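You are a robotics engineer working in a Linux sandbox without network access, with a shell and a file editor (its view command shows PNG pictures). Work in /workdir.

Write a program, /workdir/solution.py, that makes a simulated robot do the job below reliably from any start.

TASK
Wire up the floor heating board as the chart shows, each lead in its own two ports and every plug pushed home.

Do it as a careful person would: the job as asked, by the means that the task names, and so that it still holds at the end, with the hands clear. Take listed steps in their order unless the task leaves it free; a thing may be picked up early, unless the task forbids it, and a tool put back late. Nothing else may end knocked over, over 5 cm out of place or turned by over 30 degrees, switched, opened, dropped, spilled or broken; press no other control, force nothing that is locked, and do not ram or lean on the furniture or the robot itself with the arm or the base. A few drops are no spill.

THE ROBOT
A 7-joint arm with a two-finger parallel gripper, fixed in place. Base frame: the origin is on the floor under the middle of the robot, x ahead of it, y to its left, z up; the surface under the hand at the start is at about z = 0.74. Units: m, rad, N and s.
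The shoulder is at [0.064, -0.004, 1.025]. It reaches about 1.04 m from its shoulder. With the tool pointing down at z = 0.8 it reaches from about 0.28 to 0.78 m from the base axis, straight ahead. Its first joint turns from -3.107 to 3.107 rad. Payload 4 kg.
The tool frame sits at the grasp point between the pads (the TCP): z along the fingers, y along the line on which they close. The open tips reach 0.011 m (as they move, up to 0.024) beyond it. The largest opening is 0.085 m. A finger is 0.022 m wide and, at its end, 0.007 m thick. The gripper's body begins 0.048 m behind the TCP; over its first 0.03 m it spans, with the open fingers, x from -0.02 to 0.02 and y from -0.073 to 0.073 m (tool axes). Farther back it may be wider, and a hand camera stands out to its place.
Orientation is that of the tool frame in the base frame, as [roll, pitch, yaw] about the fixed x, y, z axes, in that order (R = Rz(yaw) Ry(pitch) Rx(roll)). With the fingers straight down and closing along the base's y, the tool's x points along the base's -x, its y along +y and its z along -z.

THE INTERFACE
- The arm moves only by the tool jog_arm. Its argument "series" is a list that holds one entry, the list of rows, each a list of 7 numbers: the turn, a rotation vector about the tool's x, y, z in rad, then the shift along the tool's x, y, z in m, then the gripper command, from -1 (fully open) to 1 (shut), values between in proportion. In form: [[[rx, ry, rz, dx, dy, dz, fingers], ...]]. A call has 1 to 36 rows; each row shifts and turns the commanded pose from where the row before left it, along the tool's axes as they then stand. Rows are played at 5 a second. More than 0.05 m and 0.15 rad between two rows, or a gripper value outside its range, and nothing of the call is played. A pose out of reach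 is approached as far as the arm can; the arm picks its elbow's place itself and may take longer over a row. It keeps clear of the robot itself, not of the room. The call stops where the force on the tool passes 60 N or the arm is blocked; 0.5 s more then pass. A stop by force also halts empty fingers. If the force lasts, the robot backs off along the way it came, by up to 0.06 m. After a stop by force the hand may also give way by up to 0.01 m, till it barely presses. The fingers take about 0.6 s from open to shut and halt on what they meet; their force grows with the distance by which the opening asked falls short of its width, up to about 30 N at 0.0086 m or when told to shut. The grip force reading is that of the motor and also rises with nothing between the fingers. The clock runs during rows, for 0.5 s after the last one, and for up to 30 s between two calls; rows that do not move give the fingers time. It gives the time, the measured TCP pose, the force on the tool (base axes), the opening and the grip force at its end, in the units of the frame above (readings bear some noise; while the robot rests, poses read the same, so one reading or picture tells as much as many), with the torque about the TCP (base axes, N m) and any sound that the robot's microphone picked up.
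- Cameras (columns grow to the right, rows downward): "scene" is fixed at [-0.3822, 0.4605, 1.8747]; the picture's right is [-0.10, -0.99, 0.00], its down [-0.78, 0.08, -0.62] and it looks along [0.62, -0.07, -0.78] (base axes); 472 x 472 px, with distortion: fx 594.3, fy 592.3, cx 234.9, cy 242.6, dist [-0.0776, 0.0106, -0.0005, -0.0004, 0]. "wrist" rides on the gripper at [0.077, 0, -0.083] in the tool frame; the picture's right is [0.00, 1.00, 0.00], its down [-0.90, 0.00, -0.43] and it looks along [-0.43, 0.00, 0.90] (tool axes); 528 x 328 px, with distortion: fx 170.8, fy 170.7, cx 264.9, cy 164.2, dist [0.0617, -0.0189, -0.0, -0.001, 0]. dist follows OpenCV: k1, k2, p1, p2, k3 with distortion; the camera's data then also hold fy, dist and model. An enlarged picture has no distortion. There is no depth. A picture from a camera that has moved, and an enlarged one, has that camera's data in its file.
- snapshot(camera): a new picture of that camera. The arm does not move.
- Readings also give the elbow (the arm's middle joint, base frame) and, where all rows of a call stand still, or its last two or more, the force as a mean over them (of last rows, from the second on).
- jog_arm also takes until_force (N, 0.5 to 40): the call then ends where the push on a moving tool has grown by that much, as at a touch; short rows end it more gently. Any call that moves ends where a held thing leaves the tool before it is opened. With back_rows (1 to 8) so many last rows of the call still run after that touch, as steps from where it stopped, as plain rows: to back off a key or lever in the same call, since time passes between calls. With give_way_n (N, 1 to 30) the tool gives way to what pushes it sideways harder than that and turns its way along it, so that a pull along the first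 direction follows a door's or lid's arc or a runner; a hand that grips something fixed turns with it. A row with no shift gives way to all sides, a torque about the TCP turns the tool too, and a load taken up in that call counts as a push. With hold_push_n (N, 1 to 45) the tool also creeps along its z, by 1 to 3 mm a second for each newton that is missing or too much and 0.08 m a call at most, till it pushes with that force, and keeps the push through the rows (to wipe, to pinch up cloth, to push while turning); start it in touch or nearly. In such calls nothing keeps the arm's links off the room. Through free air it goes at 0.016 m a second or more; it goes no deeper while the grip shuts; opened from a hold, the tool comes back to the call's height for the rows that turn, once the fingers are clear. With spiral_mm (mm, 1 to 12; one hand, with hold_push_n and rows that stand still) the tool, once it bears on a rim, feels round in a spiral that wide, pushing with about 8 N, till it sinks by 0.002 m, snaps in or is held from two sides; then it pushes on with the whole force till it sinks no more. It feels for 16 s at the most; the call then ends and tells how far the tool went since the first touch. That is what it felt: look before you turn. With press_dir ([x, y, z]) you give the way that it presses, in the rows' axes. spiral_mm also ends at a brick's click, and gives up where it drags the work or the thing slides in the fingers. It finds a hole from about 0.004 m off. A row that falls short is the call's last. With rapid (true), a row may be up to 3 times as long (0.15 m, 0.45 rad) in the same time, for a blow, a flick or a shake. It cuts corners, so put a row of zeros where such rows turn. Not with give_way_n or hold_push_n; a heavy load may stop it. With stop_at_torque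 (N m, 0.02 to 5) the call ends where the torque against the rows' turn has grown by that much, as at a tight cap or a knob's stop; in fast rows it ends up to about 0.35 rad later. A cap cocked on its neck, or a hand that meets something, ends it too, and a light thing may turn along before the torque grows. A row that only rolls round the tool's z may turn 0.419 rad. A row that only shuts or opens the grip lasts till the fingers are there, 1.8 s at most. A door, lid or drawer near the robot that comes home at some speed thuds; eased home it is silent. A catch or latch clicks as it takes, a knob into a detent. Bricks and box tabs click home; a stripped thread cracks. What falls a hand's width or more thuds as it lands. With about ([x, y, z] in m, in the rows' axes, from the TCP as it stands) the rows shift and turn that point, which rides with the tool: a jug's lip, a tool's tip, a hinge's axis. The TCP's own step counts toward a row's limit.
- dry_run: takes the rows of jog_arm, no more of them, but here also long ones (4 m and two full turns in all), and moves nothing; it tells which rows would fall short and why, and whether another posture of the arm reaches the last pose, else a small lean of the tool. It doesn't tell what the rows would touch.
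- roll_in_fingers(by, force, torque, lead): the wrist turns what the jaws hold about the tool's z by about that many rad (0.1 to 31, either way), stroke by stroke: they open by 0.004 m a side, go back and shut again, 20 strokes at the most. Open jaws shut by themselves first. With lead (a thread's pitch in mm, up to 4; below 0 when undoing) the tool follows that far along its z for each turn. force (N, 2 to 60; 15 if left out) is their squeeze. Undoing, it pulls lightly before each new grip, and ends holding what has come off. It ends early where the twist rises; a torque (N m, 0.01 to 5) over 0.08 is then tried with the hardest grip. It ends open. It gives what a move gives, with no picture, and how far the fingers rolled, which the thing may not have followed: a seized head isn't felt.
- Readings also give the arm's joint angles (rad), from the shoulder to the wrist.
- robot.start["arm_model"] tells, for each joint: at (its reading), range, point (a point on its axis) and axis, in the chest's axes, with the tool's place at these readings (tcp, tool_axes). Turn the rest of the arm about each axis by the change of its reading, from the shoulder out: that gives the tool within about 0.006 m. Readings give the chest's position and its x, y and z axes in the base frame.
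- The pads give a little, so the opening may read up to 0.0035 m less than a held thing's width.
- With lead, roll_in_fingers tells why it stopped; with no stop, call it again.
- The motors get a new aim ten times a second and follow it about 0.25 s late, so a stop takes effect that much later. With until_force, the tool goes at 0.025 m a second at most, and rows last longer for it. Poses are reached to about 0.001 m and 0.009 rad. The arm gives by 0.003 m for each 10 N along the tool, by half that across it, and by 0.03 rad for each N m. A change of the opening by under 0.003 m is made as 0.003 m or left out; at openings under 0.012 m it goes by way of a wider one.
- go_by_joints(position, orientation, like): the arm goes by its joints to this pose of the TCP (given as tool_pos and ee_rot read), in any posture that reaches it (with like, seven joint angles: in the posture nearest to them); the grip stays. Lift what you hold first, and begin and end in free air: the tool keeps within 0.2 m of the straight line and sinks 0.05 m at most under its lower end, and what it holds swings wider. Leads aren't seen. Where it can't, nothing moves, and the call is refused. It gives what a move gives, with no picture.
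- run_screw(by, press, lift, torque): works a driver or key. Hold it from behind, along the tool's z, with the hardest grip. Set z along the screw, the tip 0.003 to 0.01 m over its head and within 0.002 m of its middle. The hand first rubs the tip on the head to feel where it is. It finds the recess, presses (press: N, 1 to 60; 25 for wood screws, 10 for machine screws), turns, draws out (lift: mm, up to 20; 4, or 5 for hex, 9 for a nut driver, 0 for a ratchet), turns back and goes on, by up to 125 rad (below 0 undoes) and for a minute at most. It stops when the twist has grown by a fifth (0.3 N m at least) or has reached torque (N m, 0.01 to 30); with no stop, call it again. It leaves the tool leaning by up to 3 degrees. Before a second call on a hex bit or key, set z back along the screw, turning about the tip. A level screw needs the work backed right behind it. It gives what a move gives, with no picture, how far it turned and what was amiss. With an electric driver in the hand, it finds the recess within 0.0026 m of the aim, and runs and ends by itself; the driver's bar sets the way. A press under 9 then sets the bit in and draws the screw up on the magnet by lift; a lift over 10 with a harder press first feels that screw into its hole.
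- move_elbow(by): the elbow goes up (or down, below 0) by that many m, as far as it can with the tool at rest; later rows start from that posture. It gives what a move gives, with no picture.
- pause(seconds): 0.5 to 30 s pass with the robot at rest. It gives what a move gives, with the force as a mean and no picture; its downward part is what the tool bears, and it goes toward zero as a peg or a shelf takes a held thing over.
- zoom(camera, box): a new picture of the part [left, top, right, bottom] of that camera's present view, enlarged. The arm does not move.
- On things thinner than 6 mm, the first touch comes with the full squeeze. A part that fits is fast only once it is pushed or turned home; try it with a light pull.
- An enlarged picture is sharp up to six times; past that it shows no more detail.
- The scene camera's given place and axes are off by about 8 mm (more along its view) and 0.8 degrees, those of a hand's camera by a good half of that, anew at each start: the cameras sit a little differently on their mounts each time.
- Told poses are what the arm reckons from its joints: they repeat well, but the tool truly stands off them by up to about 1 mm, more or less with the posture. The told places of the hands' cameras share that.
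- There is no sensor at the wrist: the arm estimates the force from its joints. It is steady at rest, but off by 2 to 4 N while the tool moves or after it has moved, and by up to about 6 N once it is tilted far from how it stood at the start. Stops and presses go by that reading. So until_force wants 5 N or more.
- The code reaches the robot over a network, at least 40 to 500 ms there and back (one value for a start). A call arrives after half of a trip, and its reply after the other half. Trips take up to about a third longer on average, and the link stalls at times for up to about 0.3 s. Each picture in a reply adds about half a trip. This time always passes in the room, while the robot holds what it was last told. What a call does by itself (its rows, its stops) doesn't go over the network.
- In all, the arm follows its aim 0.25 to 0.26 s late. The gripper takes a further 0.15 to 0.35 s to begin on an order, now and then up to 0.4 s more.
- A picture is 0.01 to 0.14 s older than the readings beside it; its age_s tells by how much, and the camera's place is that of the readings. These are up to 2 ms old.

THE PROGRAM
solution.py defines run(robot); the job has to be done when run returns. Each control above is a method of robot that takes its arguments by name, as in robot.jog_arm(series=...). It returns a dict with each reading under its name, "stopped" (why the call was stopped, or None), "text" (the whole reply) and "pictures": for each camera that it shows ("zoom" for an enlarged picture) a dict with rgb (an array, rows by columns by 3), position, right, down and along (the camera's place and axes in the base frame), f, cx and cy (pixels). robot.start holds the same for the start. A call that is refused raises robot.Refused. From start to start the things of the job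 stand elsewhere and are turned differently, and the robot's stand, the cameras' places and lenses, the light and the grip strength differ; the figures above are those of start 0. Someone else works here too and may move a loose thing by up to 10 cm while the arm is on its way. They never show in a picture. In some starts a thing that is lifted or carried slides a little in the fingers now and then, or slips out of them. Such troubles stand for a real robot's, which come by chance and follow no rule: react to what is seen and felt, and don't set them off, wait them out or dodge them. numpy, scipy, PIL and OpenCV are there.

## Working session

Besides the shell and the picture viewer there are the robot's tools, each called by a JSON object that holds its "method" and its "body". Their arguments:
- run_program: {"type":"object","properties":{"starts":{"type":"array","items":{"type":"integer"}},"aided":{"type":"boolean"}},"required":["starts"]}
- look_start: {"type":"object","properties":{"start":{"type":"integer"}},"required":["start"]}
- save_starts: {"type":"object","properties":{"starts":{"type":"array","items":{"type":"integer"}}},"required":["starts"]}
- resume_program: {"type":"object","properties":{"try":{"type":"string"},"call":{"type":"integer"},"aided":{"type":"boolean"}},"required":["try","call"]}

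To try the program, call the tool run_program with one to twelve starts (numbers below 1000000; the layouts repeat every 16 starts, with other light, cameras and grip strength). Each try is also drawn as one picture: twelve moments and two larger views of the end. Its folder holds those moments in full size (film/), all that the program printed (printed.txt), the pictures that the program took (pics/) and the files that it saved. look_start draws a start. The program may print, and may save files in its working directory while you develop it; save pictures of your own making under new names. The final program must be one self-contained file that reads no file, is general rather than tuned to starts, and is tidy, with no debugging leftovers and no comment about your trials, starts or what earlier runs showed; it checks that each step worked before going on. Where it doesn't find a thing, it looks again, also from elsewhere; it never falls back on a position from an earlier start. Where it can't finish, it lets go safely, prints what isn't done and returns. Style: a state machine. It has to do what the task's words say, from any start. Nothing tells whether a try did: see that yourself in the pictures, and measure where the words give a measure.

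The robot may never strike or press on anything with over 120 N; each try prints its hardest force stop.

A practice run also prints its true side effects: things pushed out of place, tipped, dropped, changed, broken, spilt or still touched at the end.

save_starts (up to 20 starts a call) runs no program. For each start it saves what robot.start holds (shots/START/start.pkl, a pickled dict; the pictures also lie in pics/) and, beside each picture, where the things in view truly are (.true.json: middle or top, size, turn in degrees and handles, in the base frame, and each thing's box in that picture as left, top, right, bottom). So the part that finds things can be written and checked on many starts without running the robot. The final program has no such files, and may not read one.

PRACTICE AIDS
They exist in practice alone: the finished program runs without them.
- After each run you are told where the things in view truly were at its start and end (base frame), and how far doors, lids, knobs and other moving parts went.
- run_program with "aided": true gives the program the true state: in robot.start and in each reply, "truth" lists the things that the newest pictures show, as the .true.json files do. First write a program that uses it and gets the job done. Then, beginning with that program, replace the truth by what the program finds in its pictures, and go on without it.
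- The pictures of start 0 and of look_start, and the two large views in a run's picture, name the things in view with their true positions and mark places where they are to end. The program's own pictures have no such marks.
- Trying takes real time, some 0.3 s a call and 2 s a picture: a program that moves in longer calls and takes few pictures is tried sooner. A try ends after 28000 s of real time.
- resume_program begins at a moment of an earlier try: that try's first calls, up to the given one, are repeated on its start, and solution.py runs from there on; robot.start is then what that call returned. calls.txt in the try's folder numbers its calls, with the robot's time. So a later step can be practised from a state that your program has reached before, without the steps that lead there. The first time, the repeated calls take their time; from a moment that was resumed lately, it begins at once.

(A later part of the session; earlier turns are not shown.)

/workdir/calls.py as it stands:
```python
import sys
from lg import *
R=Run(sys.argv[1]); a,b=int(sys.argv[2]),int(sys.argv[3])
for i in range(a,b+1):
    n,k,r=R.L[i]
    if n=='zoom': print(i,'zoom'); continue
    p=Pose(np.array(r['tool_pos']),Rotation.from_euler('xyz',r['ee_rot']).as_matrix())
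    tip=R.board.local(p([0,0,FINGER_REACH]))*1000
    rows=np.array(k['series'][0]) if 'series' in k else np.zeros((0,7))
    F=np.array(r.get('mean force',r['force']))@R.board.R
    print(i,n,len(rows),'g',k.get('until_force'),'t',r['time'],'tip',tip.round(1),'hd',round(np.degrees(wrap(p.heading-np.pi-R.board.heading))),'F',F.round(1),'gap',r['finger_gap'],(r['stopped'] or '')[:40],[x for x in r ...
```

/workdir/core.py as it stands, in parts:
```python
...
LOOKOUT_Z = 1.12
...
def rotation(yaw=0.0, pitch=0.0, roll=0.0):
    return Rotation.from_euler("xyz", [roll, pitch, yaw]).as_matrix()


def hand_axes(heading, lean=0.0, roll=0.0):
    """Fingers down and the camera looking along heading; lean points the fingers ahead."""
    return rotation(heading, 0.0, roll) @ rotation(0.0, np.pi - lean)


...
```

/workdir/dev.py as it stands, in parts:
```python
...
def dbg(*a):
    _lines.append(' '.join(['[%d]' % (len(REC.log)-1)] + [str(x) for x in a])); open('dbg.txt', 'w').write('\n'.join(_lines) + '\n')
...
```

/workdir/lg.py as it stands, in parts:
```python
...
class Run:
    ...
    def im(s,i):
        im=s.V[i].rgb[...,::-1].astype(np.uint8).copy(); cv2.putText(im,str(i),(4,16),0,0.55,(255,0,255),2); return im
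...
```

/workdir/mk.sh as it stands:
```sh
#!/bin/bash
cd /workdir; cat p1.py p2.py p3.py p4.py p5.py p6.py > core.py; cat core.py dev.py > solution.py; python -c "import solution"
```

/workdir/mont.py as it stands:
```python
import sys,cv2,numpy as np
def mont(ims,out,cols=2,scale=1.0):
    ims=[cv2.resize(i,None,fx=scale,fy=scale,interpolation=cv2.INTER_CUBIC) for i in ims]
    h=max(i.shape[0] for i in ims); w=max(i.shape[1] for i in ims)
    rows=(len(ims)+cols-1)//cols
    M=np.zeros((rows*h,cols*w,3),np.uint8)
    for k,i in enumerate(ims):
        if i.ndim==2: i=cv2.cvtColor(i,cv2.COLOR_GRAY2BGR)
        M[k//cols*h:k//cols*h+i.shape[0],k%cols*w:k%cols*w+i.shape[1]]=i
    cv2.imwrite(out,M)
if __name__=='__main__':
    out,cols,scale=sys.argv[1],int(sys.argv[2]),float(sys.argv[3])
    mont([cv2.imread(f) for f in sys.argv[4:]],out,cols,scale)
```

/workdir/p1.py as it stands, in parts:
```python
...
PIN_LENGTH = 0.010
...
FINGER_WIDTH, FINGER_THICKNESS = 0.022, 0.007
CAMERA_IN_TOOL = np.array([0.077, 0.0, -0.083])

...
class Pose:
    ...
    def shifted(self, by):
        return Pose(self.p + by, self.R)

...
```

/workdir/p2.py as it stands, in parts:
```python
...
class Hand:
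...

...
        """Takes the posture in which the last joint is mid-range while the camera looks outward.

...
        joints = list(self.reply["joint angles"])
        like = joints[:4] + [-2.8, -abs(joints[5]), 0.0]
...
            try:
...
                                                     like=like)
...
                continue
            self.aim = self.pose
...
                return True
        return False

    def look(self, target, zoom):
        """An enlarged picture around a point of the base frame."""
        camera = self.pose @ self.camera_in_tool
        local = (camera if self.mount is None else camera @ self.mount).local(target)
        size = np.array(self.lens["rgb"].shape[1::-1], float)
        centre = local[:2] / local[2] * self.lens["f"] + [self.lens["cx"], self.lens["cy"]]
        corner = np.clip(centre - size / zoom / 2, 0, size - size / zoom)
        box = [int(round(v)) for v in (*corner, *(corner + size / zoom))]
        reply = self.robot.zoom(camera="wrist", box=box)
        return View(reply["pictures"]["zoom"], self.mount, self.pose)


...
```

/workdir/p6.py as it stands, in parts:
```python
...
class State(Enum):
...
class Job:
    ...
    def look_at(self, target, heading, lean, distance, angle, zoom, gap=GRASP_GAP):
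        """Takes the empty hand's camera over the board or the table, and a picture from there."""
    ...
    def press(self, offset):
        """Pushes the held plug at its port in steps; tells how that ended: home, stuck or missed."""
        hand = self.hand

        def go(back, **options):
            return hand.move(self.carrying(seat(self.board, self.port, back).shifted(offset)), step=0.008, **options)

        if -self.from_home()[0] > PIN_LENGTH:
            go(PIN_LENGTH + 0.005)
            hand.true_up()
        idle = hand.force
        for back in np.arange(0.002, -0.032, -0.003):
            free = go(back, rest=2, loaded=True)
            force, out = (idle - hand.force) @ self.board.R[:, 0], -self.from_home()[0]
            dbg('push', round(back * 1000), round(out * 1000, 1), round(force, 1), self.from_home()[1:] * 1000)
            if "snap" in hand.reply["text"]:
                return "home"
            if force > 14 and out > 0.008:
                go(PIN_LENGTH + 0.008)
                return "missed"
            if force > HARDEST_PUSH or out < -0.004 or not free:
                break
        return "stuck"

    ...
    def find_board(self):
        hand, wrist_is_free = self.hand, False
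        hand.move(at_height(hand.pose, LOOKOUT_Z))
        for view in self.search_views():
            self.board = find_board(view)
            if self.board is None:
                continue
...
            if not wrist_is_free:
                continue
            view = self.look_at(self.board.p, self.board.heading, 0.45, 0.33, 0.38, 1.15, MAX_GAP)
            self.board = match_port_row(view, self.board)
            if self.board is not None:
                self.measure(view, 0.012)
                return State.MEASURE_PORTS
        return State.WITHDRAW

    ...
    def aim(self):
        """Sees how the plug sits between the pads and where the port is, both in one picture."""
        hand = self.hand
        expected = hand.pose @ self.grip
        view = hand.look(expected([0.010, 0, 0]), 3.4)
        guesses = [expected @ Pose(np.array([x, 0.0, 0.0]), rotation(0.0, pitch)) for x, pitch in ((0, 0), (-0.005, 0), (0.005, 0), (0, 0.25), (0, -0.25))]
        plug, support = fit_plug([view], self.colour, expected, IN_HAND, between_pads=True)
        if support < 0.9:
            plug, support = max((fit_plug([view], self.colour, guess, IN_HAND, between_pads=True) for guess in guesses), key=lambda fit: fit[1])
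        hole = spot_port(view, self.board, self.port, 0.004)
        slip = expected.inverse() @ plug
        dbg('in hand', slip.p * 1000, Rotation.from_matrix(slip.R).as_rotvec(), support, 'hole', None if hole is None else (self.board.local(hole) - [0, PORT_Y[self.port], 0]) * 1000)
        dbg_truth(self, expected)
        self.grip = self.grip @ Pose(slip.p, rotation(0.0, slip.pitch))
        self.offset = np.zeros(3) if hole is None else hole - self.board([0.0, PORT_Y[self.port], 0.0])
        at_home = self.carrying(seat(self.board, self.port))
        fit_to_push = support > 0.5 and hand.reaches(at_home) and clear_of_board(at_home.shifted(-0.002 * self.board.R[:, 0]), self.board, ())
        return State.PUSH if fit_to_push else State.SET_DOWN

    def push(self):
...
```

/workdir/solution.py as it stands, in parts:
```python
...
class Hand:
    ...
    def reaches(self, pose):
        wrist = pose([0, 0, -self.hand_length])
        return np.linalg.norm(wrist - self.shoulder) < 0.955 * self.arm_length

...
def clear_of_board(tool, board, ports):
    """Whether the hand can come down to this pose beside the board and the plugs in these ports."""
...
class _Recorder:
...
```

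```bash
cd /workdir && python - <<'E'
import re
s=open('p2.py').read()
a=s.index('    def free_the_wrist'); b=s.index('    def look(')
s=s[:a]+'''    def free_the_wrist(self, place, heading):
        """Takes the posture in which the last joint is mid-range while the camera looks outward.

        The arm does not always find a way there; it is easier the more the hand points ahead."""
        joints = list(self.reply["joint angles"])
        like = joints[:4] + [-2.8, -abs(joints[5]), 0.0]
        for lean, higher in itertools.product((0.0, 0.5, 1.0), np.linspace(-0.04, 0.04, 10)):
            position = place + rotation(heading) @ [0.1 * lean, 0.0, 0.1 * lean + higher]
            orientation = Rotation.from_matrix(hand_axes(heading, lean)).as_euler("xyz")
            try:
                self.reply = self.robot.go_by_joints(position=position.tolist(), orientation=orientation.tolist(),
                                                     like=like)
            except self.robot.Refused:
                continue
            self.aim = self.pose
            if self.reply["joint angles"][5] < 0:
                return True
        return False

'''+s[b:]
open('p2.py','w').write(s)
s=open('p6.py').read()
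old=s[s.index('            if not wrist_is_free:'):s.index('            view = self.look_at(self.board.p, self.board.heading, 0.45')]
s=s.replace(old,'''            in_front = np.array([*self.board([-0.2, 0.0, 0.0])[:2], LOOKOUT_Z])
            wrist_is_free = wrist_is_free or hand.free_the_wrist(in_front, self.board.heading)
            if not wrist_is_free:
                continue
''')
open('p6.py','w').write(s)
E
./mk.sh; python sm.py 013_start10 013_start11 013_start13 013_start15 013_start60005 013_start70007 | cut -c1-230 | grep -v -E '^[0-9]+ [a-z]+ [0-9] hov z-?0\.[0-9] p-?0\.0[0-9] s(1\.00|0\.9[0-9]) (g0.0158 )*@[0-9]+ ih -?[01]\.[0-9] .* SNAP P-?[0-9.]+/[0-9]+ @[0-9]+ seat -?[01]\.[0-9] s[0-9.]+$'
```

```text
== 013_start10
 FIND_BOARD@0 MEASURE_PORTS@4 READ_CHART@24 *park [-0.094  0.257] [-0.17  0.3 ] -20
31 blue None hov z0.2 p-0.01 s0.99 MOVE_ASIDE@38 *park [-0.057  0.054] [-0.11  0.05] 8
47 yellow None hov z-0.1 p-0.01 s1.00 MOVE_ASIDE@54
88 red 0 hov z-0.1 p-0.01 s1.00 @98 ih -0.3 -0.1 0.4 p-0.02 s1.00 h 0.0 -0.3 P3.7/12 SNAP P-0.3/10 @109 seat 0.7 s0.99 *park [-0.04  -0.057] [-0.14 -0.02] 34
113 yellow None hov z0.2 p-0.00 s1.00 MOVE_ASIDE@120
153 yellow 4 hov z0.2 p-0.01 s1.00 @163 ih -0.6 -0.1 0.2 p-0.01 s1.00 h 0.1 -0.5 P3.4/20 SNAP P-0.6/19 @175 seat 0.7 s0.98 *park [-0.184 -0.122] [-0.21 -0.07] -48
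179 black None hov z-0.1 p-0.00 s0.98 MOVE_ASIDE@186
245 black 9 hov z-0.1 p0.00 s0.86 @255 ih -1.0 0.1 0.3 p-0.02 s1.00 h 0.1 -0.3 P3.5/16 SNAP P-0.1/13 @266 seat 0.6 s0.93
320 blue 1 *entry [-28.   0.] lvl 1.5 L 0.2 0.0 hov z0.3 p-0.01 s0.94 *entry [-28.   0.] lvl 1.5 L 0.2 0.0 @330 ih -0.9 -0.3 0.1 p-0.00 s1.00 h 0.1 -0.4 P3.6/19 SNAP P-0.8/17 @342 seat 0.6 s0.99 CHECK_ALL@342 @344 seat 0.6 s0.98 @
== 013_start11
 FIND_BOARD@0 MEASURE_PORTS@4 READ_CHART@24 *park [-0.171  0.144] [-0.21  0.18] 11
31 red None hov z0.2 p-0.01 s1.00 MOVE_ASIDE@38
72 yellow 4 *entry [ 2. -0.] lvl 1.5 L 0.2 0.0 hov z0.1 p-0.01 s1.00 *entry [ 2. -0.] lvl 1.6 L 0.2 0.0 @82 ih -0.7 -0.2 0.3 p-0.01 s1.00 h 0.1 -0.0 P3.6/21 SNAP P-0.6/20 @94 seat 0.7 s0.96 *park [-0.152 -0.129] [-0.19 -0.06] -24
98 black None hov z0.2 p-0.00 s1.00 MOVE_ASIDE@105
189 black 6 *entry [ 8. -0.] lvl 1.6 L 0.2 0.0 hov z3.7 p0.14 s0.71 *entry [ 9. -0.] lvl 5.4 L 0.2 0.0 @199 ih -4.3 -0.3 -0.9 p0.01 s1.00 h 0.0 -0.1 P0.2/9 SNAP P-1.2/14 @210 seat 1.8 s0.95
262 red 3 *entry [-26.   0.] lvl 1.5 L 0.2 0.0 hov z0.1 p-0.00 s0.83 *entry [-26.   0.] lvl 1.6 L 0.2 0.0 @272 ih -0.5 0.2 0.8 p-0.02 s1.00 h 0.2 -0.0 P3.5/24 SNAP P-0.7/22 @284 seat 0.8 s1.00
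286 red 0 hov z0.3 p-0.01 s1.00 @296 ih -0.6 -0.4 0.5 p-0.00 s1.00 h -0.1 -0.1 P3.6/22 SNAP P-0.1/21 @308 seat 0.8 s1.00 CHECK_ALL@308 @310 seat 0.8 s1.00 @310 seat 0.9 s0.99 @312 seat 0.9 s0.99 @312 seat 1.1 s0.96 @314 seat 0.8 s
== 013_start13
 FIND_BOARD@0 MEASURE_PORTS@4 READ_CHART@24 *park [-0.065  0.294] [-0.13  0.33] 44
31 blue None hov z0.4 p-0.02 s1.00 MOVE_ASIDE@38
72 red 3 hov z0.1 p-0.01 s1.00 @82 ih -0.4 -0.3 0.2 p-0.00 s1.00 h 0.0 -0.2 P3.1/18 SNAP P-1.1/14 @94 seat 0.9 s0.97 *park [-0.068 -0.061] [-0.11 -0.02] 24
98 yellow None hov z1.0 p0.02 s1.00 MOVE_ASIDE@105 *park [-0.05  -0.308] [-0.11 -0.34] -7
114 green None hov z0.6 p-0.02 s1.00 MOVE_ASIDE@121
130 black 6 hov z1.0 p0.02 s0.99 @140 ih -0.2 -0.3 -0.3 p0.01 s1.00 h -0.2 -0.1 P3.6/13 SNAP P-0.6/13 @151 seat 0.7 s0.96
229 blue 5 *entry [-7. -0.] lvl 1.5 L 0.2 0.0 hov z0.8 p-0.01 s0.96 *entry [-5.  0.] lvl 1.9 L 0.2 0.0 @239 ih 0.9 -0.1 0.3 p-0.00 s1.00 h -0.0 -0.0 P2.8/15 SNAP P-1.2/14 @250 seat 0.8 s0.96
254 blue 1 *entry [23. -0.] lvl 1.5 L 0.2 0.0 hov z0.5 p-0.01 s0.78 *entry [23. -0.] lvl 2.0 L 0.2 0.0 @264 ih -5.4 -0.2 -0.8 p-0.11 s1.00 h 0.1 -0.0 SET_DOWN@264 *spot [-0.049  0.235] [-0.11  0.22]
272 blue 1 hov z1.0 p0.00 s0.97 @282 ih 1.2 -0.2 0.4 p0.03 s1.00 h -0.0 0.2 P2.0/14 SNAP P-2.3/13 @293 seat 1.2 s0.95
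321 green 8 hov z0.1 p-0.02 s1.00 @331 ih -0.2 -0.1 0.5 p0.00 s1.00 h -0.2 -0.2 P3.0/14 SNAP P-0.7/13 @342 seat 0.6 s0.95 CHECK_ALL@342 @344 seat 0.5 s0.98 @344 seat -0.6 s0.99 @346 seat 0.6 s0.94 @346 seat 0.7 s0.94 @348 seat 0.7
== 013_start15
 FIND_BOARD@0 MEASURE_PORTS@4 READ_CHART@24 *park [-0.148  0.115] [-0.21  0.18] 19
31 red None hov z0.0 p-0.01 s1.00 MOVE_ASIDE@38
72 yellow 4 hov z-0.0 p0.00 s1.00 @82 ih 0.1 1.0 0.5 p0.02 s1.00 h -0.1 -0.3 P3.2/16 SNAP P-0.6/13 @93 seat 0.8 s0.97 *park [-0.1   -0.286] [-0.14 -0.31] -30
97 green None hov z0.1 p-0.01 s0.87 MOVE_ASIDE@104
290 green 8 *entry [-12.   0.] lvl 1.5 L 0.2 0.0 hov z0.1 p-0.01 s1.00 @300 ih 0.2 1.0 0.4 p-0.00 s1.00 h 0.0 -0.7 P4.2/18 SNAP P-0.0/16 @311 seat 0.6 s0.97 CHECK_ALL@311 @313 seat 0.7 s0.99 @313 seat 0.8 s0.99 @315 seat 0.5 s0.94
== 013_start60005
 FIND_BOARD@0 MEASURE_PORTS@4 READ_CHART@24 *park [-0.139  0.253] [-0.19  0.29] 34
31 blue None hov z-0.0 p-0.01 s1.00 MOVE_ASIDE@38 *park [-0.109  0.145] [-0.21  0.18] 42
47 blue None hov z-0.0 p-0.00 s0.94 MOVE_ASIDE@54
240 blue 5 *entry [-16.  -0.] lvl 1.5 L 0.2 0.0 hov z0.1 p-0.01 s0.98 *entry [-16.  -0.] lvl 1.5 L 0.2 0.0 @250 ih 11.7 0.3 3.5 p0.05 s0.72 h- P-4.3/35 *stuck [-3. -0.  0.] 0.0 SET_DOWN@273 *spot [-0.028 -0.   ] [-0.11  0.  ]
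304 green 7 *entry [-5. -0.] lvl 1.5 L 0.2 0.0 hov z0.1 p-0.01 s1.00 *entry [-5. -0.] lvl 1.5 L 0.2 0.0 @314 ih 0.1 -0.2 0.7 p-0.00 s1.00 h 0.1 -0.4 P3.7/16 SNAP P-0.5/13 @325 seat 0.6 s0.97
327 green 8 hov z-0.5 p-0.00 s1.00 @337 ih -0.6 -0.6 1.3 p-0.01 s1.00 h -0.2 -0.5 P4.0/21 SNAP P-0.1/19 @349 seat 0.7 s0.96 CHECK_ALL@349 @351 seat 0.6 s0.96 @351 seat 0.6 s0.97 @353 seat 0.3 s0.92 @353 seat 0.5 s0.97 @355 seat 0.
== 013_start70007
 FIND_BOARD@0 MEASURE_PORTS@4 READ_CHART@24 *park [-0.065  0.021] [-0.15 -0.02] -17
31 red None hov z-0.1 p-0.00 s1.00 MOVE_ASIDE@38 *park [-0.056  0.133] [-0.18  0.21] 41
47 red None hov z-0.4 p-0.00 s1.00 MOVE_ASIDE@54 *park [-0.089  0.194] [-0.1   0.22] 15
63 blue None hov z-0.0 p-0.01 s0.99 MOVE_ASIDE@70
103 yellow 4 hov z-0.2 p-0.01 s1.00 @113 ih -0.4 -0.0 0.3 p-0.01 s1.00 h -0.1 -0.6 P4.4/10 SNAP P0.4/10 @123 seat -0.2 s0.98 *park [-0.099  0.306] [-0.12  0.34] 16
127 blue None hov z-0.3 p-0.01 s0.99 MOVE_ASIDE@134
169 red 0 *entry [0. 0.] lvl 5.0 L 0.2 0.0 hov z-0.3 p-0.00 s1.00 *entry [0. 0.] lvl 5.0 L 0.2 0.0 @179 ih 9.3 0.4 1.6 p0.02 s1.00 h- P-5.1/38 *stuck [-9.0729  0.0875 -0.0784] 1.0 SET_DOWN@194 *spot [-0.028  0.3  ] [-0.08  0.28]
202 red 0 hov z0.0 p-0.01 s1.00 @212 ih -1.2 -0.3 0.4 p-0.01 s1.00 h -0.3 -0.4 P3.3/25 SNAP P-0.6/22 @225 seat 0.8 s0.98 *park [-0.101 -0.295] [-0.12 -0.33] 26
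229 green None hov z-0.1 p-0.01 s1.00 MOVE_ASIDE@236
322 blue 1 *entry [21. -0.] lvl 1.5 L 0.2 0.0 hov z0.1 p-0.02 s0.95 *entry [10.  0.] lvl 1.5 L 0.2 0.0 @332 ih -4.3 -0.2 -0.1 p-0.01 s1.00 h -0.3 -0.6 P3.7/11 SNAP P0.4/9 @342 seat -0.6 s0.97
369 green 8 *entry [0. 0.] lvl 1.5 L 0.28 0.08 hov z-0.6 p-0.00 s1.00 *entry [0. 0.] lvl 1.5 L 0.28 0.08 @379 ih -0.6 0.1 1.7 p-0.02 s1.00 h -0.2 -0.5 P3.0/24 SNAP P-0.5/21 @392 seat 0.3 s0.96 CHECK_ALL@392 @394 seat 0.4 s1.00 @39
```

```bash
cd /workdir && cat mv.py | head -40; python mv.py 013_start10 013_start11 013_start13 013_start15 013_start60005 013_start70007 | cut -c1-200
```

```text
import sys,re,numpy as np
for run in sys.argv[1:]:
    print('==',run); last={}; cur={}; act=''
    for l in open(f'runs/{run}/dbg.txt'):
        m=re.match(r'\[(\d+)\] (red|blue|yellow|green|black) (.*)',l)
        if m: cur[m.group(2)]=[tuple(map(float,x.split()[:3])) for x in re.findall(r'\((.*?)\)',m.group(3))]
        m=re.match(r'\[(\d+)\] -- INSPECT (\w+) (\w+)',l)
        if m:
            out=[]
            for c in cur:
                for p in cur[c]:
                    d=[np.hypot(p[0]-q[0],p[1]-q[1]) for q in last.get(c,[])]
                    if not d or min(d)>0.015: out.append('%s(%d,%d h%d)'%(c[:3],round(p[0]*100),round(p[1]*100),p[2]))
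            print(' '.join(out),'=>',m.group(1),m.group(2),m.group(3),end='  ||  '); last.update({c:v for c,v in cur.items() if v}); cur={}
    print()
== 013_start10
red(-10,-4 h-29) red(-9,13 h-6) blu(-5,36 h-25) blu(-9,26 h-24) yel(-4,-6 h8) yel(-6,5 h7) gre(-16,-16 h-13) gre(-18,-27 h-13) bla(-10,-11 h-24) bla(-5,0 h-21) => 31 blue None  ||  blu(-17,30 h-31) =>
== 013_start11
red(-17,3 h-3) red(-17,14 h-1) blu(-8,36 h-18) blu(-12,26 h-17) yel(-9,5 h-9) yel(-12,-6 h-10) gre(-11,-39 h-33) gre(-5,-30 h-33) bla(-12,-2 h-1) bla(-15,-13 h0) => 31 red None  ||  red(-21,18 h11) =>
== 013_start13
red(-7,10 h24) red(-12,20 h24) blu(-11,40 h21) blu(-6,29 h22) yel(-8,5 h8) yel(-7,-6 h8) gre(-5,-31 h5) gre(-4,-42 h4) bla(-18,0 h5) bla(-16,-12 h7) => 31 blue None  ||  blu(-13,33 h46) => 47 red 0  |
== 013_start15
red(-16,0 h-5) red(-15,12 h-5) blu(-19,35 h31) blu(-14,25 h32) yel(-10,-5 h-11) yel(-8,6 h-10) gre(-12,-38 h-17) gre(-10,-29 h-18) bla(-6,-12 h5) bla(-6,-23 h3) => 31 red None  ||  red(-20,19 h21) => 
== 013_start60005
red(-7,9 h-6) red(-10,-2 h-9) blu(-14,25 h16) blu(-11,14 h14) yel(-7,-6 h5) yel(-8,5 h6) gre(-11,-36 h19) gre(-14,-26 h19) bla(-10,-20 h18) bla(-14,-9 h18) => 31 blue None  ||  blu(-19,29 h34) => 47 b
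== 013_start70007
red(-6,2 h1) red(-6,13 h-2) blu(-9,19 h4) blu(-10,31 h5) yel(-7,-4 h13) yel(-9,6 h9) gre(-4,-39 h32) gre(-10,-30 h32) bla(-7,-10 h-22) bla(-10,-20 h-19) => 31 red None  ||  red(-15,-2 h-19) => 47 red 
```

```bash
cd /workdir && awk -F'[][]' '$2>=238 && $2<=304' runs/013_start60005/dbg.txt | cut -c1-220; echo; awk -F'[][]' '$2>=167 && $2<=202' runs/013_start70007/dbg.txt | cut -c1-220
```

```text
[240] blue (-0.178 0.155 3 1.00)
[240] green (-0.105 -0.364 19 1.00) (-0.144 -0.259 19 1.00)
[240] order ('blue', 'green') 0.0 {('blue', 'red')}
[240] -- INSPECT blue 5 t 432.5
[242] plug [0.3375 0.2598 0.7475] -40.49589358316705
[242] *entry [-16.  -0.] lvl 1.5 L 0.2 0.0
[242] -- PICK_UP blue 5 t 436.0
[244] hover [-0.0505 -0.1277  0.0773] -0.01308063820601844 0.975609756097561
[244] *entry [-16.  -0.] lvl 1.5 L 0.2 0.0
[247] gap 0.0164 [-0.367  -0.0734  0.625 ]
[247] -- CARRY blue 5 t 445.8
[249] gap 0.0164 F [-0.98 -0.01  1.64] [-0.6547  0.8086  0.7266] [-0.215, 1.089, -1.201, 1.714, -1.915, -1.007, -0.578]
[249] -- AIM blue 5 t 460.6
[250] in hand [11.707   0.3339  3.4754] [ 0.0017  0.0479 -0.0082] 0.717391304347826 hole None
[250] -- PUSH blue 5 t 460.6
[252] push 2 9.0 13.7 [ 0.673  -1.1365]
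[253] push -1 8.7 19.0 [ 0.3464 -2.0288]
[256] push 2 11.5 16.5 [-0.118   0.3706]
[259] push 2 8.1 13.8 [ 0.1364 -5.38  ]
[260] push -1 7.7 18.6 [ 0.1094 -6.0713]
[261] push -4 7.2 21.5 [ 0.0136 -7.1778]
[262] push -7 5.8 24.5 [ 0.1329 -8.8835]
[263] push -10 5.0 27.1 [ 0.1066 -9.9094]
[264] push -13 3.7 30.2 [  0.1477 -11.3724]
[265] push -16 2.4 33.1 [ -0.0861 -12.4773]
[266] push -19 1.1 33.5 [  0.2163 -13.6814]
[267] push -22 -1.3 32.6 [  0.0492 -16.2648]
[268] push -25 -3.2 32.5 [  0.048  -17.5268]
[269] push -28 -4.0 32.9 [  0.0555 -18.0924]
[270] push -31 -4.3 34.6 [  0.1544 -18.2566]
[272] *stuck [-3. -0.  0.] 0.0
[273] -- SET_DOWN blue 5 t 490.6
[273] *spot [-0.028 -0.   ] [-0.11  0.  ]
[276] -- SURVEY blue 5 t 501.1
[279] blue (-0.114 -0.004 -44 1.00)
[279] green (-0.106 -0.365 19 1.00) (-0.144 -0.259 18 1.00)
[279] order ('blue', 'green') 0.0 set()
[279] -- INSPECT blue 5 t 504.8
[281] plug [0.4963 0.1918 0.7474] -89.77680976689433
[281] *entry [0. 0.] lvl 1.5 L 0.2 0.0
[281] -- PICK_UP blue 5 t 507.9
[283] hover [0.0769 0.0212 0.3068] -0.015093562190185813 1.0
[283] *entry [0. 0.] lvl 1.5 L 0.2 0.0
[286] gap 0.0159 [-0.1549  0.424   0.0136]
[286] -- CARRY blue 5 t 517.1
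[288] gap 0.0159 F [-1.42 -1.75  1.73] [-0.1151  0.3482 -0.1416] [-0.209, 1.073, -1.169, 1.714, -1.939, -0.976, -0.565]
[288] -- AIM blue 5 t 525.4
[289] in hand [-0.4443 -0.5412  0.3181] [ 0.0007 -0.0098 -0.0011] 1.0 hole [-0.     -0.1758 -0.3891]
[289] -- PUSH blue 5 t 525.4
[291] push 2 5.2 7.2 [-0.3179 -0.2663]
[292] push -1 4.4 11.1 [-0.2476 -0.0076]
[293] push -4 3.4 14.8 [-0.4601 -0.1239]
[294]       [call 294 jog_arm t=532.4] None ['heard: snap']
[294] push -7 -0.2 13.7 [-0.2956 -0.5082]
[294] -- RELEASE blue 5 t 532.4
[297] -- CHECK_PLUG blue 5 t 535.7
[300] seated [ 0.7397  0.0498 -0.419 ] 0.9764705882352941
[300] -- SURVEY blue 5 t 538.6
[304] green (-0.106 -0.364 19 1.00) (-0.144 -0.259 18 1.00)
[304] order ('green',) 12 set()
[304] -- INSPECT green 7 t 544.6

[169] red (-0.183 0.210 28 1.00)
[169] blue (-0.100 0.220 16 1.00) (-0.120 0.341 16 1.00)
[169] green (-0.041 -0.389 32 1.00) (-0.101 -0.294 32 1.00)
[169] black (-0.072 -0.097 -22 1.00) (-0.104 -0.201 -19 0.99)
[169] order ('red', 'black', 'blue', 'green') 2.6 {('red', 'blue'), ('red', 'yellow')}
[169] -- INSPECT red 0 t 279.0
[171] plug [0.2935 0.2943 0.7479] -17.593419289027267
[171] *entry [0. 0.] lvl 5.0 L 0.2 0.0
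[171] -- PICK_UP red 0 t 283.7
[173] hover [-0.0197  0.0534 -0.2565] -0.004142985637328642 1.0
[173] *entry [0. 0.] lvl 5.0 L 0.2 0.0
[176] gap 0.016 [ 0.2307 -0.0174  0.2662]
[176] -- CARRY red 0 t 292.1
[178] gap 0.016 F [ 0.56  1.02 -0.97] [ 0.072  -0.7041  0.1892] [0.667, 0.782, -0.648, 1.765, -2.283, -0.691, -1.002]
[178] -- AIM red 0 t 304.4
[179] in hand [9.2948 0.3923 1.6171] [ 0.0011  0.0197 -0.009 ] 1.0 hole None
[179] -- PUSH red 0 t 304.4
[181] push 2 7.7 12.8 [ 0.2405 -0.0308]
[182] push -1 6.7 15.9 [ 0.2946 -0.1862]
[183] push -4 6.0 17.5 [ 0.3543 -1.8133]
[184] push -7 5.6 22.5 [ 0.2687 -2.94  ]
[185] push -10 4.4 24.7 [ 0.3724 -3.5295]
[186] push -13 2.9 27.1 [ 0.2996 -3.8007]
[187] push -16 1.4 30.3 [-0.1054 -4.4543]
[188] push -19 0.2 32.1 [ 0.2105 -4.8601]
[189] push -22 -1.1 34.6 [ 0.0181 -5.3779]
[190] push -25 -2.4 37.5 [ 0.0159 -5.8653]
[191] push -28 -5.1 38.3 [ 0.2248 -6.5002]
[193] *stuck [-9.0729  0.0875 -0.0784] 1.0
[194] -- SET_DOWN red 0 t 321.9
[194] *spot [-0.028  0.3  ] [-0.08  0.28]
[197] -- SURVEY red 0 t 331.1
[202] red (-0.085 0.283 34 1.00)
[202] blue (-0.120 0.341 16 1.00) (-0.100 0.220 17 1.00)
[202] green (-0.041 -0.389 32 1.00) (-0.101 -0.295 32 1.00)
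[202] black (-0.072 -0.096 -22 1.00) (-0.104 -0.201 -19 0.99)
[202] order ('red', 'black', 'blue', 'green') 2.6 {('red', 'blue'), ('red', 'yellow')}
[202] -- INSPECT red 0 t 337.8
```

```bash
cd /workdir && cat zs.py lg.py; python zs.py 013_start60005 240 282; python zs.py 013_start70007 169 202
```

```text
import sys
from lg import *
R=Run(sys.argv[1]); a,b=int(sys.argv[2]),int(sys.argv[3]); print([i for i in R.V if a<=i<=b])
import pickle,sys,glob
import core
from core import *
from mont import mont
core.dbg=lambda *a: None
np.set_printoptions(precision=3,suppress=True,linewidth=190)
class Run:
    def __init__(s,run):
        if not run.startswith('runs/'): run='runs/'+run
        s.L=pickle.load(open(run+'/log.pkl','rb')); s.V={}
        for i,(n,k,r) in enumerate(s.L):
            if 'tool_pos' in r: cur=Pose(np.array(r['tool_pos']),Rotation.from_euler('xyz',r['ee_rot']).as_matrix())
            if n=='zoom': s.V[i]=View(r['pictures']['zoom'],None,cur)
        try:
            s.board,s.mount=[Pose(*x) for x in pickle.load(open(run+'/state.pkl','rb'))]
        except FileNotFoundError:
            V=list(s.V.values()); P=s.L[0][2]['pictures']
            board=find_board(View(P['scene'])) or find_board(View(P['wrist']))
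            board=match_port_row(V[0],board); S=[]; mount=None
            for v in V[:8]:
                v.set_mount(mount)
                for i in range(10):
                    p=spot_port(v,board,i,0.011)
                    if p is not None: S.append((v,i,v.project(p)))
                board,mount,mis=adjust(board,S)
            s.board,s.mount=board,mount
        for v in s.V.values(): v.set_mount(s.mount)
    def im(s,i):
        im=s.V[i].rgb[...,::-1].astype(np.uint8).copy(); cv2.putText(im,str(i),(4,16),0,0.55,(255,0,255),2); return im
def maskim(m):
    im2=np.full(m.seen.shape+(3,),255,np.uint8); im2[~m.seen]=128
    for c,col in zip(COLOURS,((0,0,255),(255,0,0),(0,220,220),(0,180,0),(0,0,0))): im2[m.masks[c]]=col
    return im2
if __name__=='__main__':
    R=Run(sys.argv[1]); cols=int(sys.argv[2]); sc=float(sys.argv[3])
    mont([R.im(int(i)) for i in sys.argv[4:]],'v/a.png',cols,sc)
[240, 242, 244, 250, 272, 279, 281]
[169, 171, 173, 179, 193, 200, 202]
```

```bash
cd /workdir && python lg.py 013_start60005 3 1 244 250 272 && cp v/a.png v/b.png && python lg.py 013_start70007 3 1 173 179 193 && python -c "
import cv2,numpy as np
cv2.imwrite('v/a.png',np.vstack([cv2.imread('v/b.png'),cv2.imread('v/a.png')]))"
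```

```text
(no output)
```

View /workdir/v/a.png

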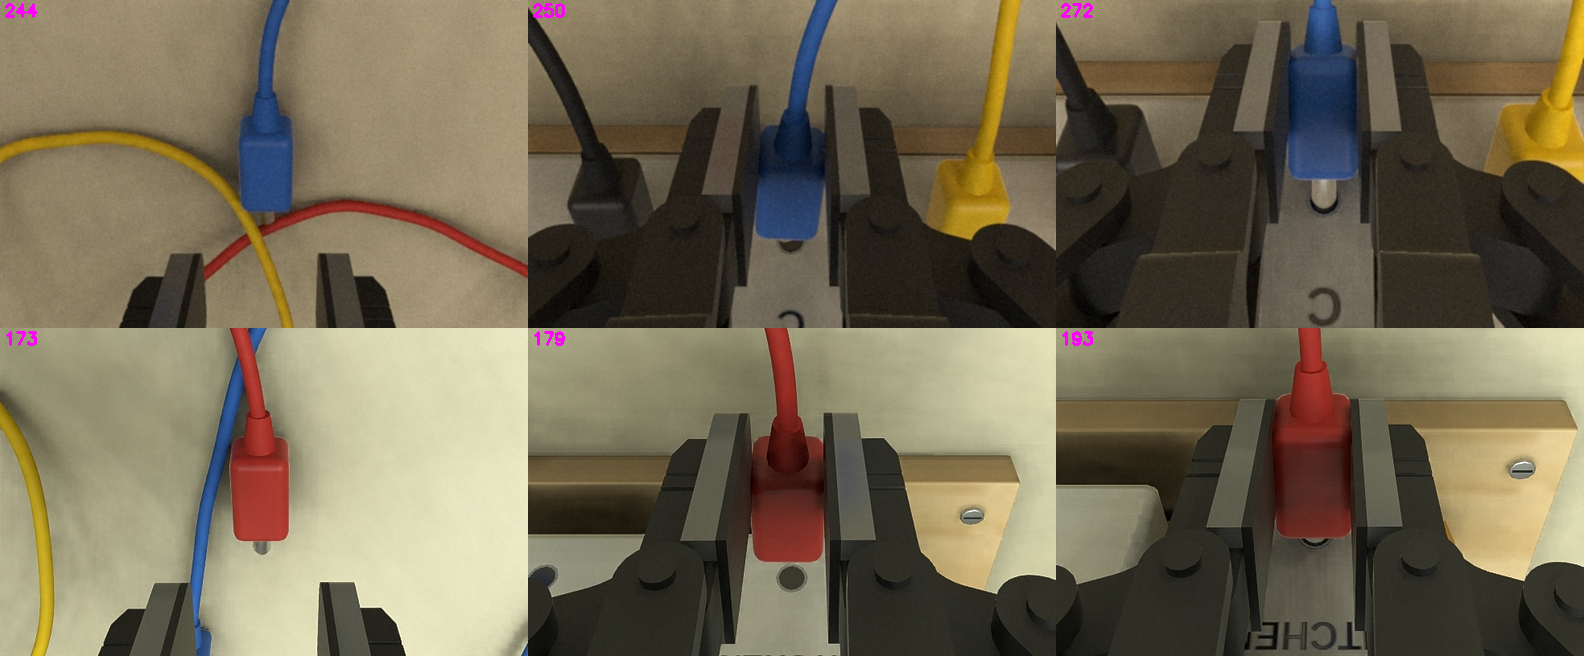

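```bash
cd /workdir && cat > t10.py <<'E'
from lg import *
import re
ims=[]
for run,idx in (('013_start60005',(250,289)),('013_start70007',(179,213)),('012_start25',(287,305))):
    R=Run(run)
    for i in idx:
        i=min(R.V,key=lambda k:abs(k-i))
        ims.append(cv2.resize(R.im(i)[0:328,120:400],None,fx=1.8,fy=1.8))
mont([ims[0],ims[2],ims[4],ims[1],ims[3],ims[5]],'v/a.png',3,1)
E
python t10.py; python calls.py 013_start70007 174 180; python calls.py 013_start60005 245 251
```

```text
174 jog_arm 2 g None t 287.4 tip [-186.7  207.7   14.8] hd 27 F [-0.1 -0.4 -1.2] gap 0.026  []
175 jog_arm 9 g 11 t 290.7 tip [-187.   208.2  -38.7] hd 27 F [ 0.7  0.6 -1.6] gap 0.026  []
176 jog_arm 2 g None t 292.1 tip [-186.9  208.2  -38.5] hd 27 F [ 0.6  0.4 -1.1] gap 0.016  []
177 jog_arm 7 g 12 t 295.9 tip [-186.8  208.3   26. ] hd 27 F [ 0.6 -0.3 -0.7] gap 0.016  []
178 jog_arm 12 g 12 t 304.4 tip [-48.5 299.4  -0.1] hd 0 F [ 1.1  0.3 -1. ] gap 0.016  []
179 zoom
180 jog_arm 2 g None t 305.6 tip [-42.9 299.2  -2.2] hd 0 F [ 0.7  0.8 -1.4] gap 0.016  []
245 jog_arm 2 g None t 440.4 tip [-197.4  152.8   14.4] hd 5 F [-0.6 -0.4  0.6] gap 0.026  []
246 jog_arm 10 g 11 t 444.3 tip [-182.8  155.5  -41.7] hd 5 F [-2.9 -0.4  1.6] gap 0.026  []
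247 jog_arm 2 g None t 445.8 tip [-182.8  155.5  -41.6] hd 5 F [-2.9 -0.3  1.8] gap 0.0164  []
248 jog_arm 7 g 12 t 450.1 tip [-198.8  154.4   22.7] hd 5 F [-1.5 -0.7 -0.7] gap 0.0164  []
249 jog_arm 15 g 12 t 460.6 tip [-48.3   1.   -2.6] hd 0 F [-0.7  0.7  1.6] gap 0.0164  []
250 zoom
251 jog_arm 2 g None t 462.2 tip [-44.6   0.5  -7.3] hd 0 F [-0.8 -0.8  0.7] gap 0.0164  []
```

View /workdir/v/a.png

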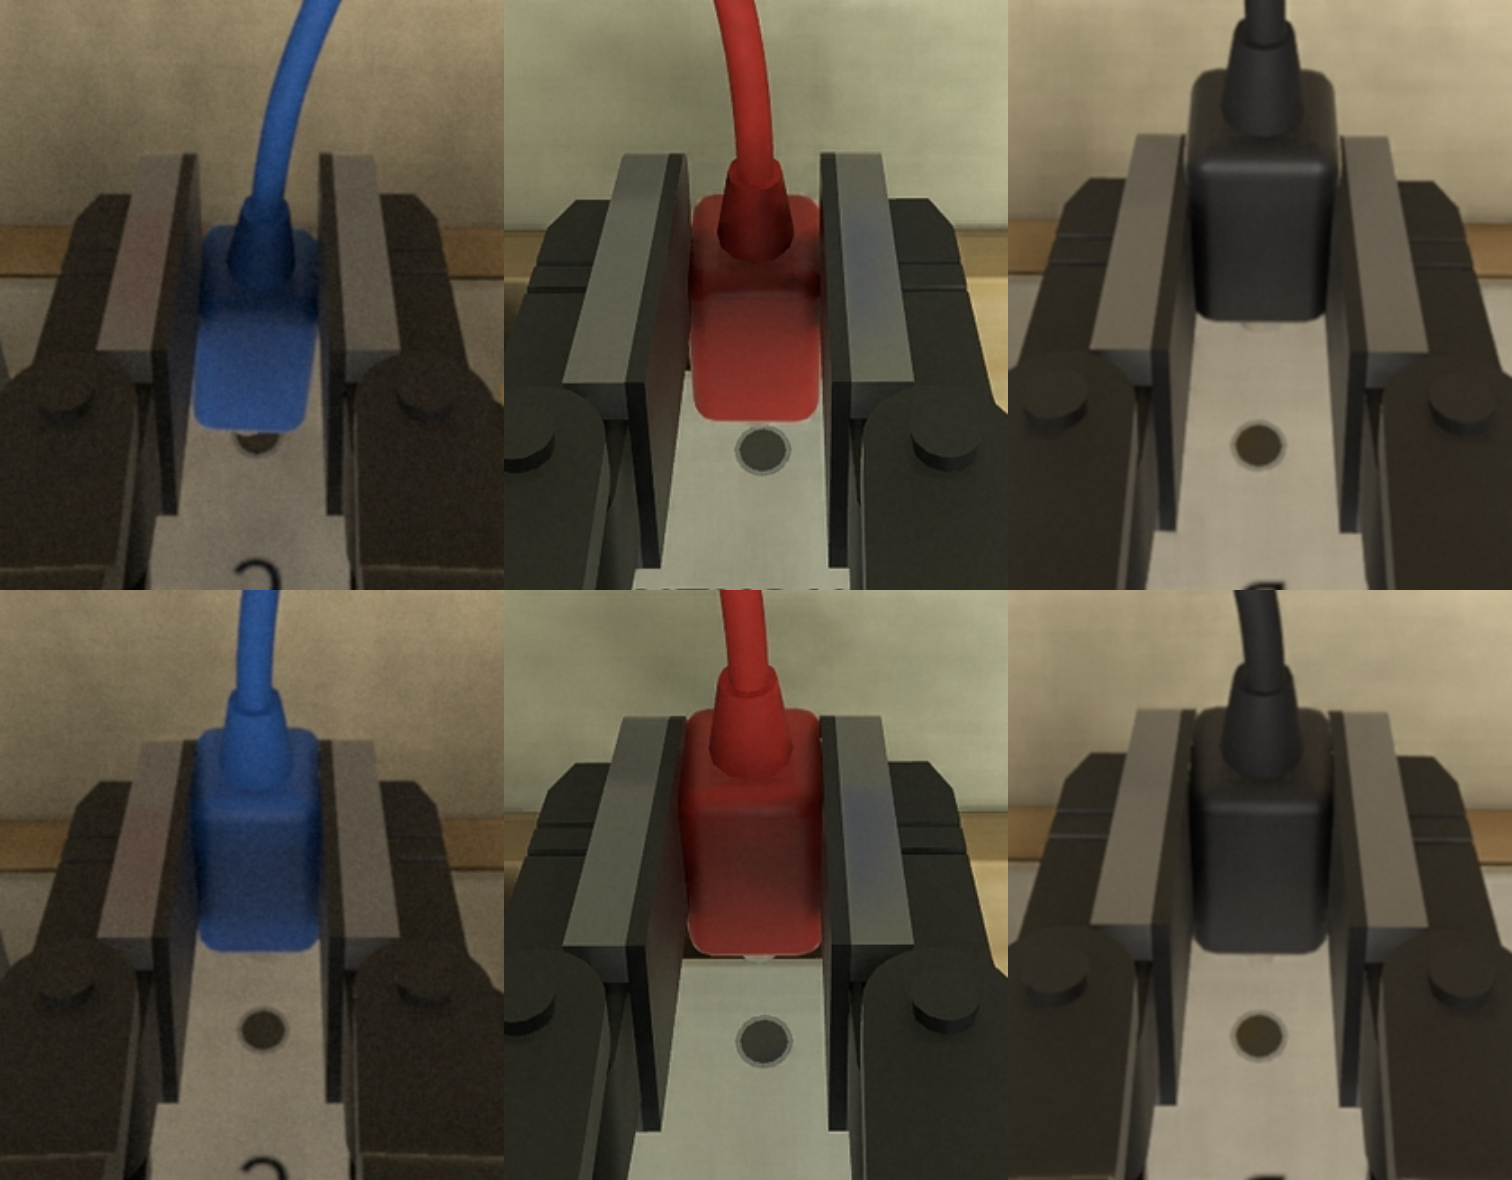

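```bash
cd /workdir && cat > t11.py <<'E'
import glob,re,numpy as np
rows=[]
for d in sorted(glob.glob('runs/01[123]_*')):
    seq=[]
    for l in open(d+'/dbg.txt'):
        m=re.match(r'\[(\d+)\] push (\S+) (\S+) (\S+)',l)
        if m: seq.append((int(m.group(1)),float(m.group(2)),float(m.group(3)),float(m.group(4))))
        if 'heard: snap' in l: snap=True
        if '-- PUSH' in l or '-- GRIP_AGAIN' in l: seq=[]; snap=False
        if ('-- RELEASE' in l or '-- SET_DOWN' in l) and seq:
            v=[o+0.2*f for _,b,o,f in seq if f>9]
            rows.append((d[5:],seq[0][0],snap,seq[0][2],seq[0][3],max(v) if v else 0, max(f for *_,f in seq))); seq=[]
ok=np.array([r[3:] for r in rows if r[2]])
print(len(ok)); print(np.percentile(ok,[0,5,50,95,100],axis=0).round(1))
for r in rows:
    if not r[2] or r[5]>8.8: print(r)
E
python t11.py
```

```text
178
[[ 4.3  3.1  0.   7.6]
 [ 4.7  4.9  5.   9.5]
 [ 5.8  7.7  7.1 16.4]
 [ 6.7  9.9  8.6 24.4]
 [ 7.  11.6  8.9 25.5]]
('011_start4', 266, True, 6.8, 10.4, 8.879999999999999, 22.2)
('011_start6', 228, False, 2.3, 0.0, 6.34, 37.9)
('011_start6', 355, False, 2.1, 0.2, 7.240000000000001, 37.2)
('011_start9', 114, True, 6.9, 7.4, 8.92, 24.7)
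('013_start15', 302, True, 6.7, 10.9, 8.88, 18.1)
('013_start60005', 252, False, 9.0, 13.7, 14.8, 34.6)
('013_start70007', 181, False, 7.7, 12.8, 10.260000000000002, 38.3)
```

```bash
cd /workdir && python - <<'E'
s=open('p6.py').read()
s=s.replace("""            if force > 14 and out > 0.008:
""","""            if force > 10 and out > max(0.006, PIN_LENGTH - 0.0003 - PAD_GIVE * force):
""")
s=s.replace("""        fit_to_push = support > 0.5 and hand.reaches(at_home) and clear_of_board(at_home.shifted(-0.002 * self.board.R[:, 0]), self.board, ())
        return State.PUSH if fit_to_push else State.SET_DOWN
""","""        well_held = support > 0.5 and slip.p[0] < 0.006
        room = hand.reaches(at_home) and clear_of_board(at_home.shifted(-0.002 * self.board.R[:, 0]), self.board, ())
        return State.PUSH if well_held and room else State.SET_DOWN
""")
open('p6.py','w').write(s)
s=open('p1.py').read()
s=s.replace("""CAMERA_IN_TOOL =""","""PAD_GIVE = 0.0002   # metres per newton by which a held plug yields to a push
CAMERA_IN_TOOL =""")
open('p1.py','w').write(s)
E
cat > drop.py <<'E'

# ======== development: lets go of the plug at random moments of a carry
import random as _random
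_plain = _Recorder.__getattr__
def _dropping(s, name):
    call = _plain(s, name)
    if name != 'jog_arm': return call
    def jog(**kw):
        rows = kw['series'][0]
        if not hasattr(_dropping, 'rng'): _dropping.rng = _random.Random(str(s.start['tool_pos'])); _dropping.n = 0
        if kw.get('until_force') == 12 and _dropping.rng.random() < 0.22 and _dropping.n < 9:
            _dropping.n += 1
            cut = _dropping.rng.randint(max(1, len(rows) // 3), len(rows))
            r = call(**{**kw, 'series': [rows[:cut]]})
            call(series=[[[0] * 6 + [0.3]] * 3])
            r = dict(call(series=[[[0] * 6 + [1]] * 3])); r['stopped'] = 'dropped'
            dbg('*DROP', cut, len(rows), r['finger_gap'], r['tool_pos'])
            return r
        return call(**kw)
    return jog
_Recorder.__getattr__ = _dropping
E
./mk.sh; cat drop.py >> solution.py; python -c "import solution"
```

```text
(no output)
```

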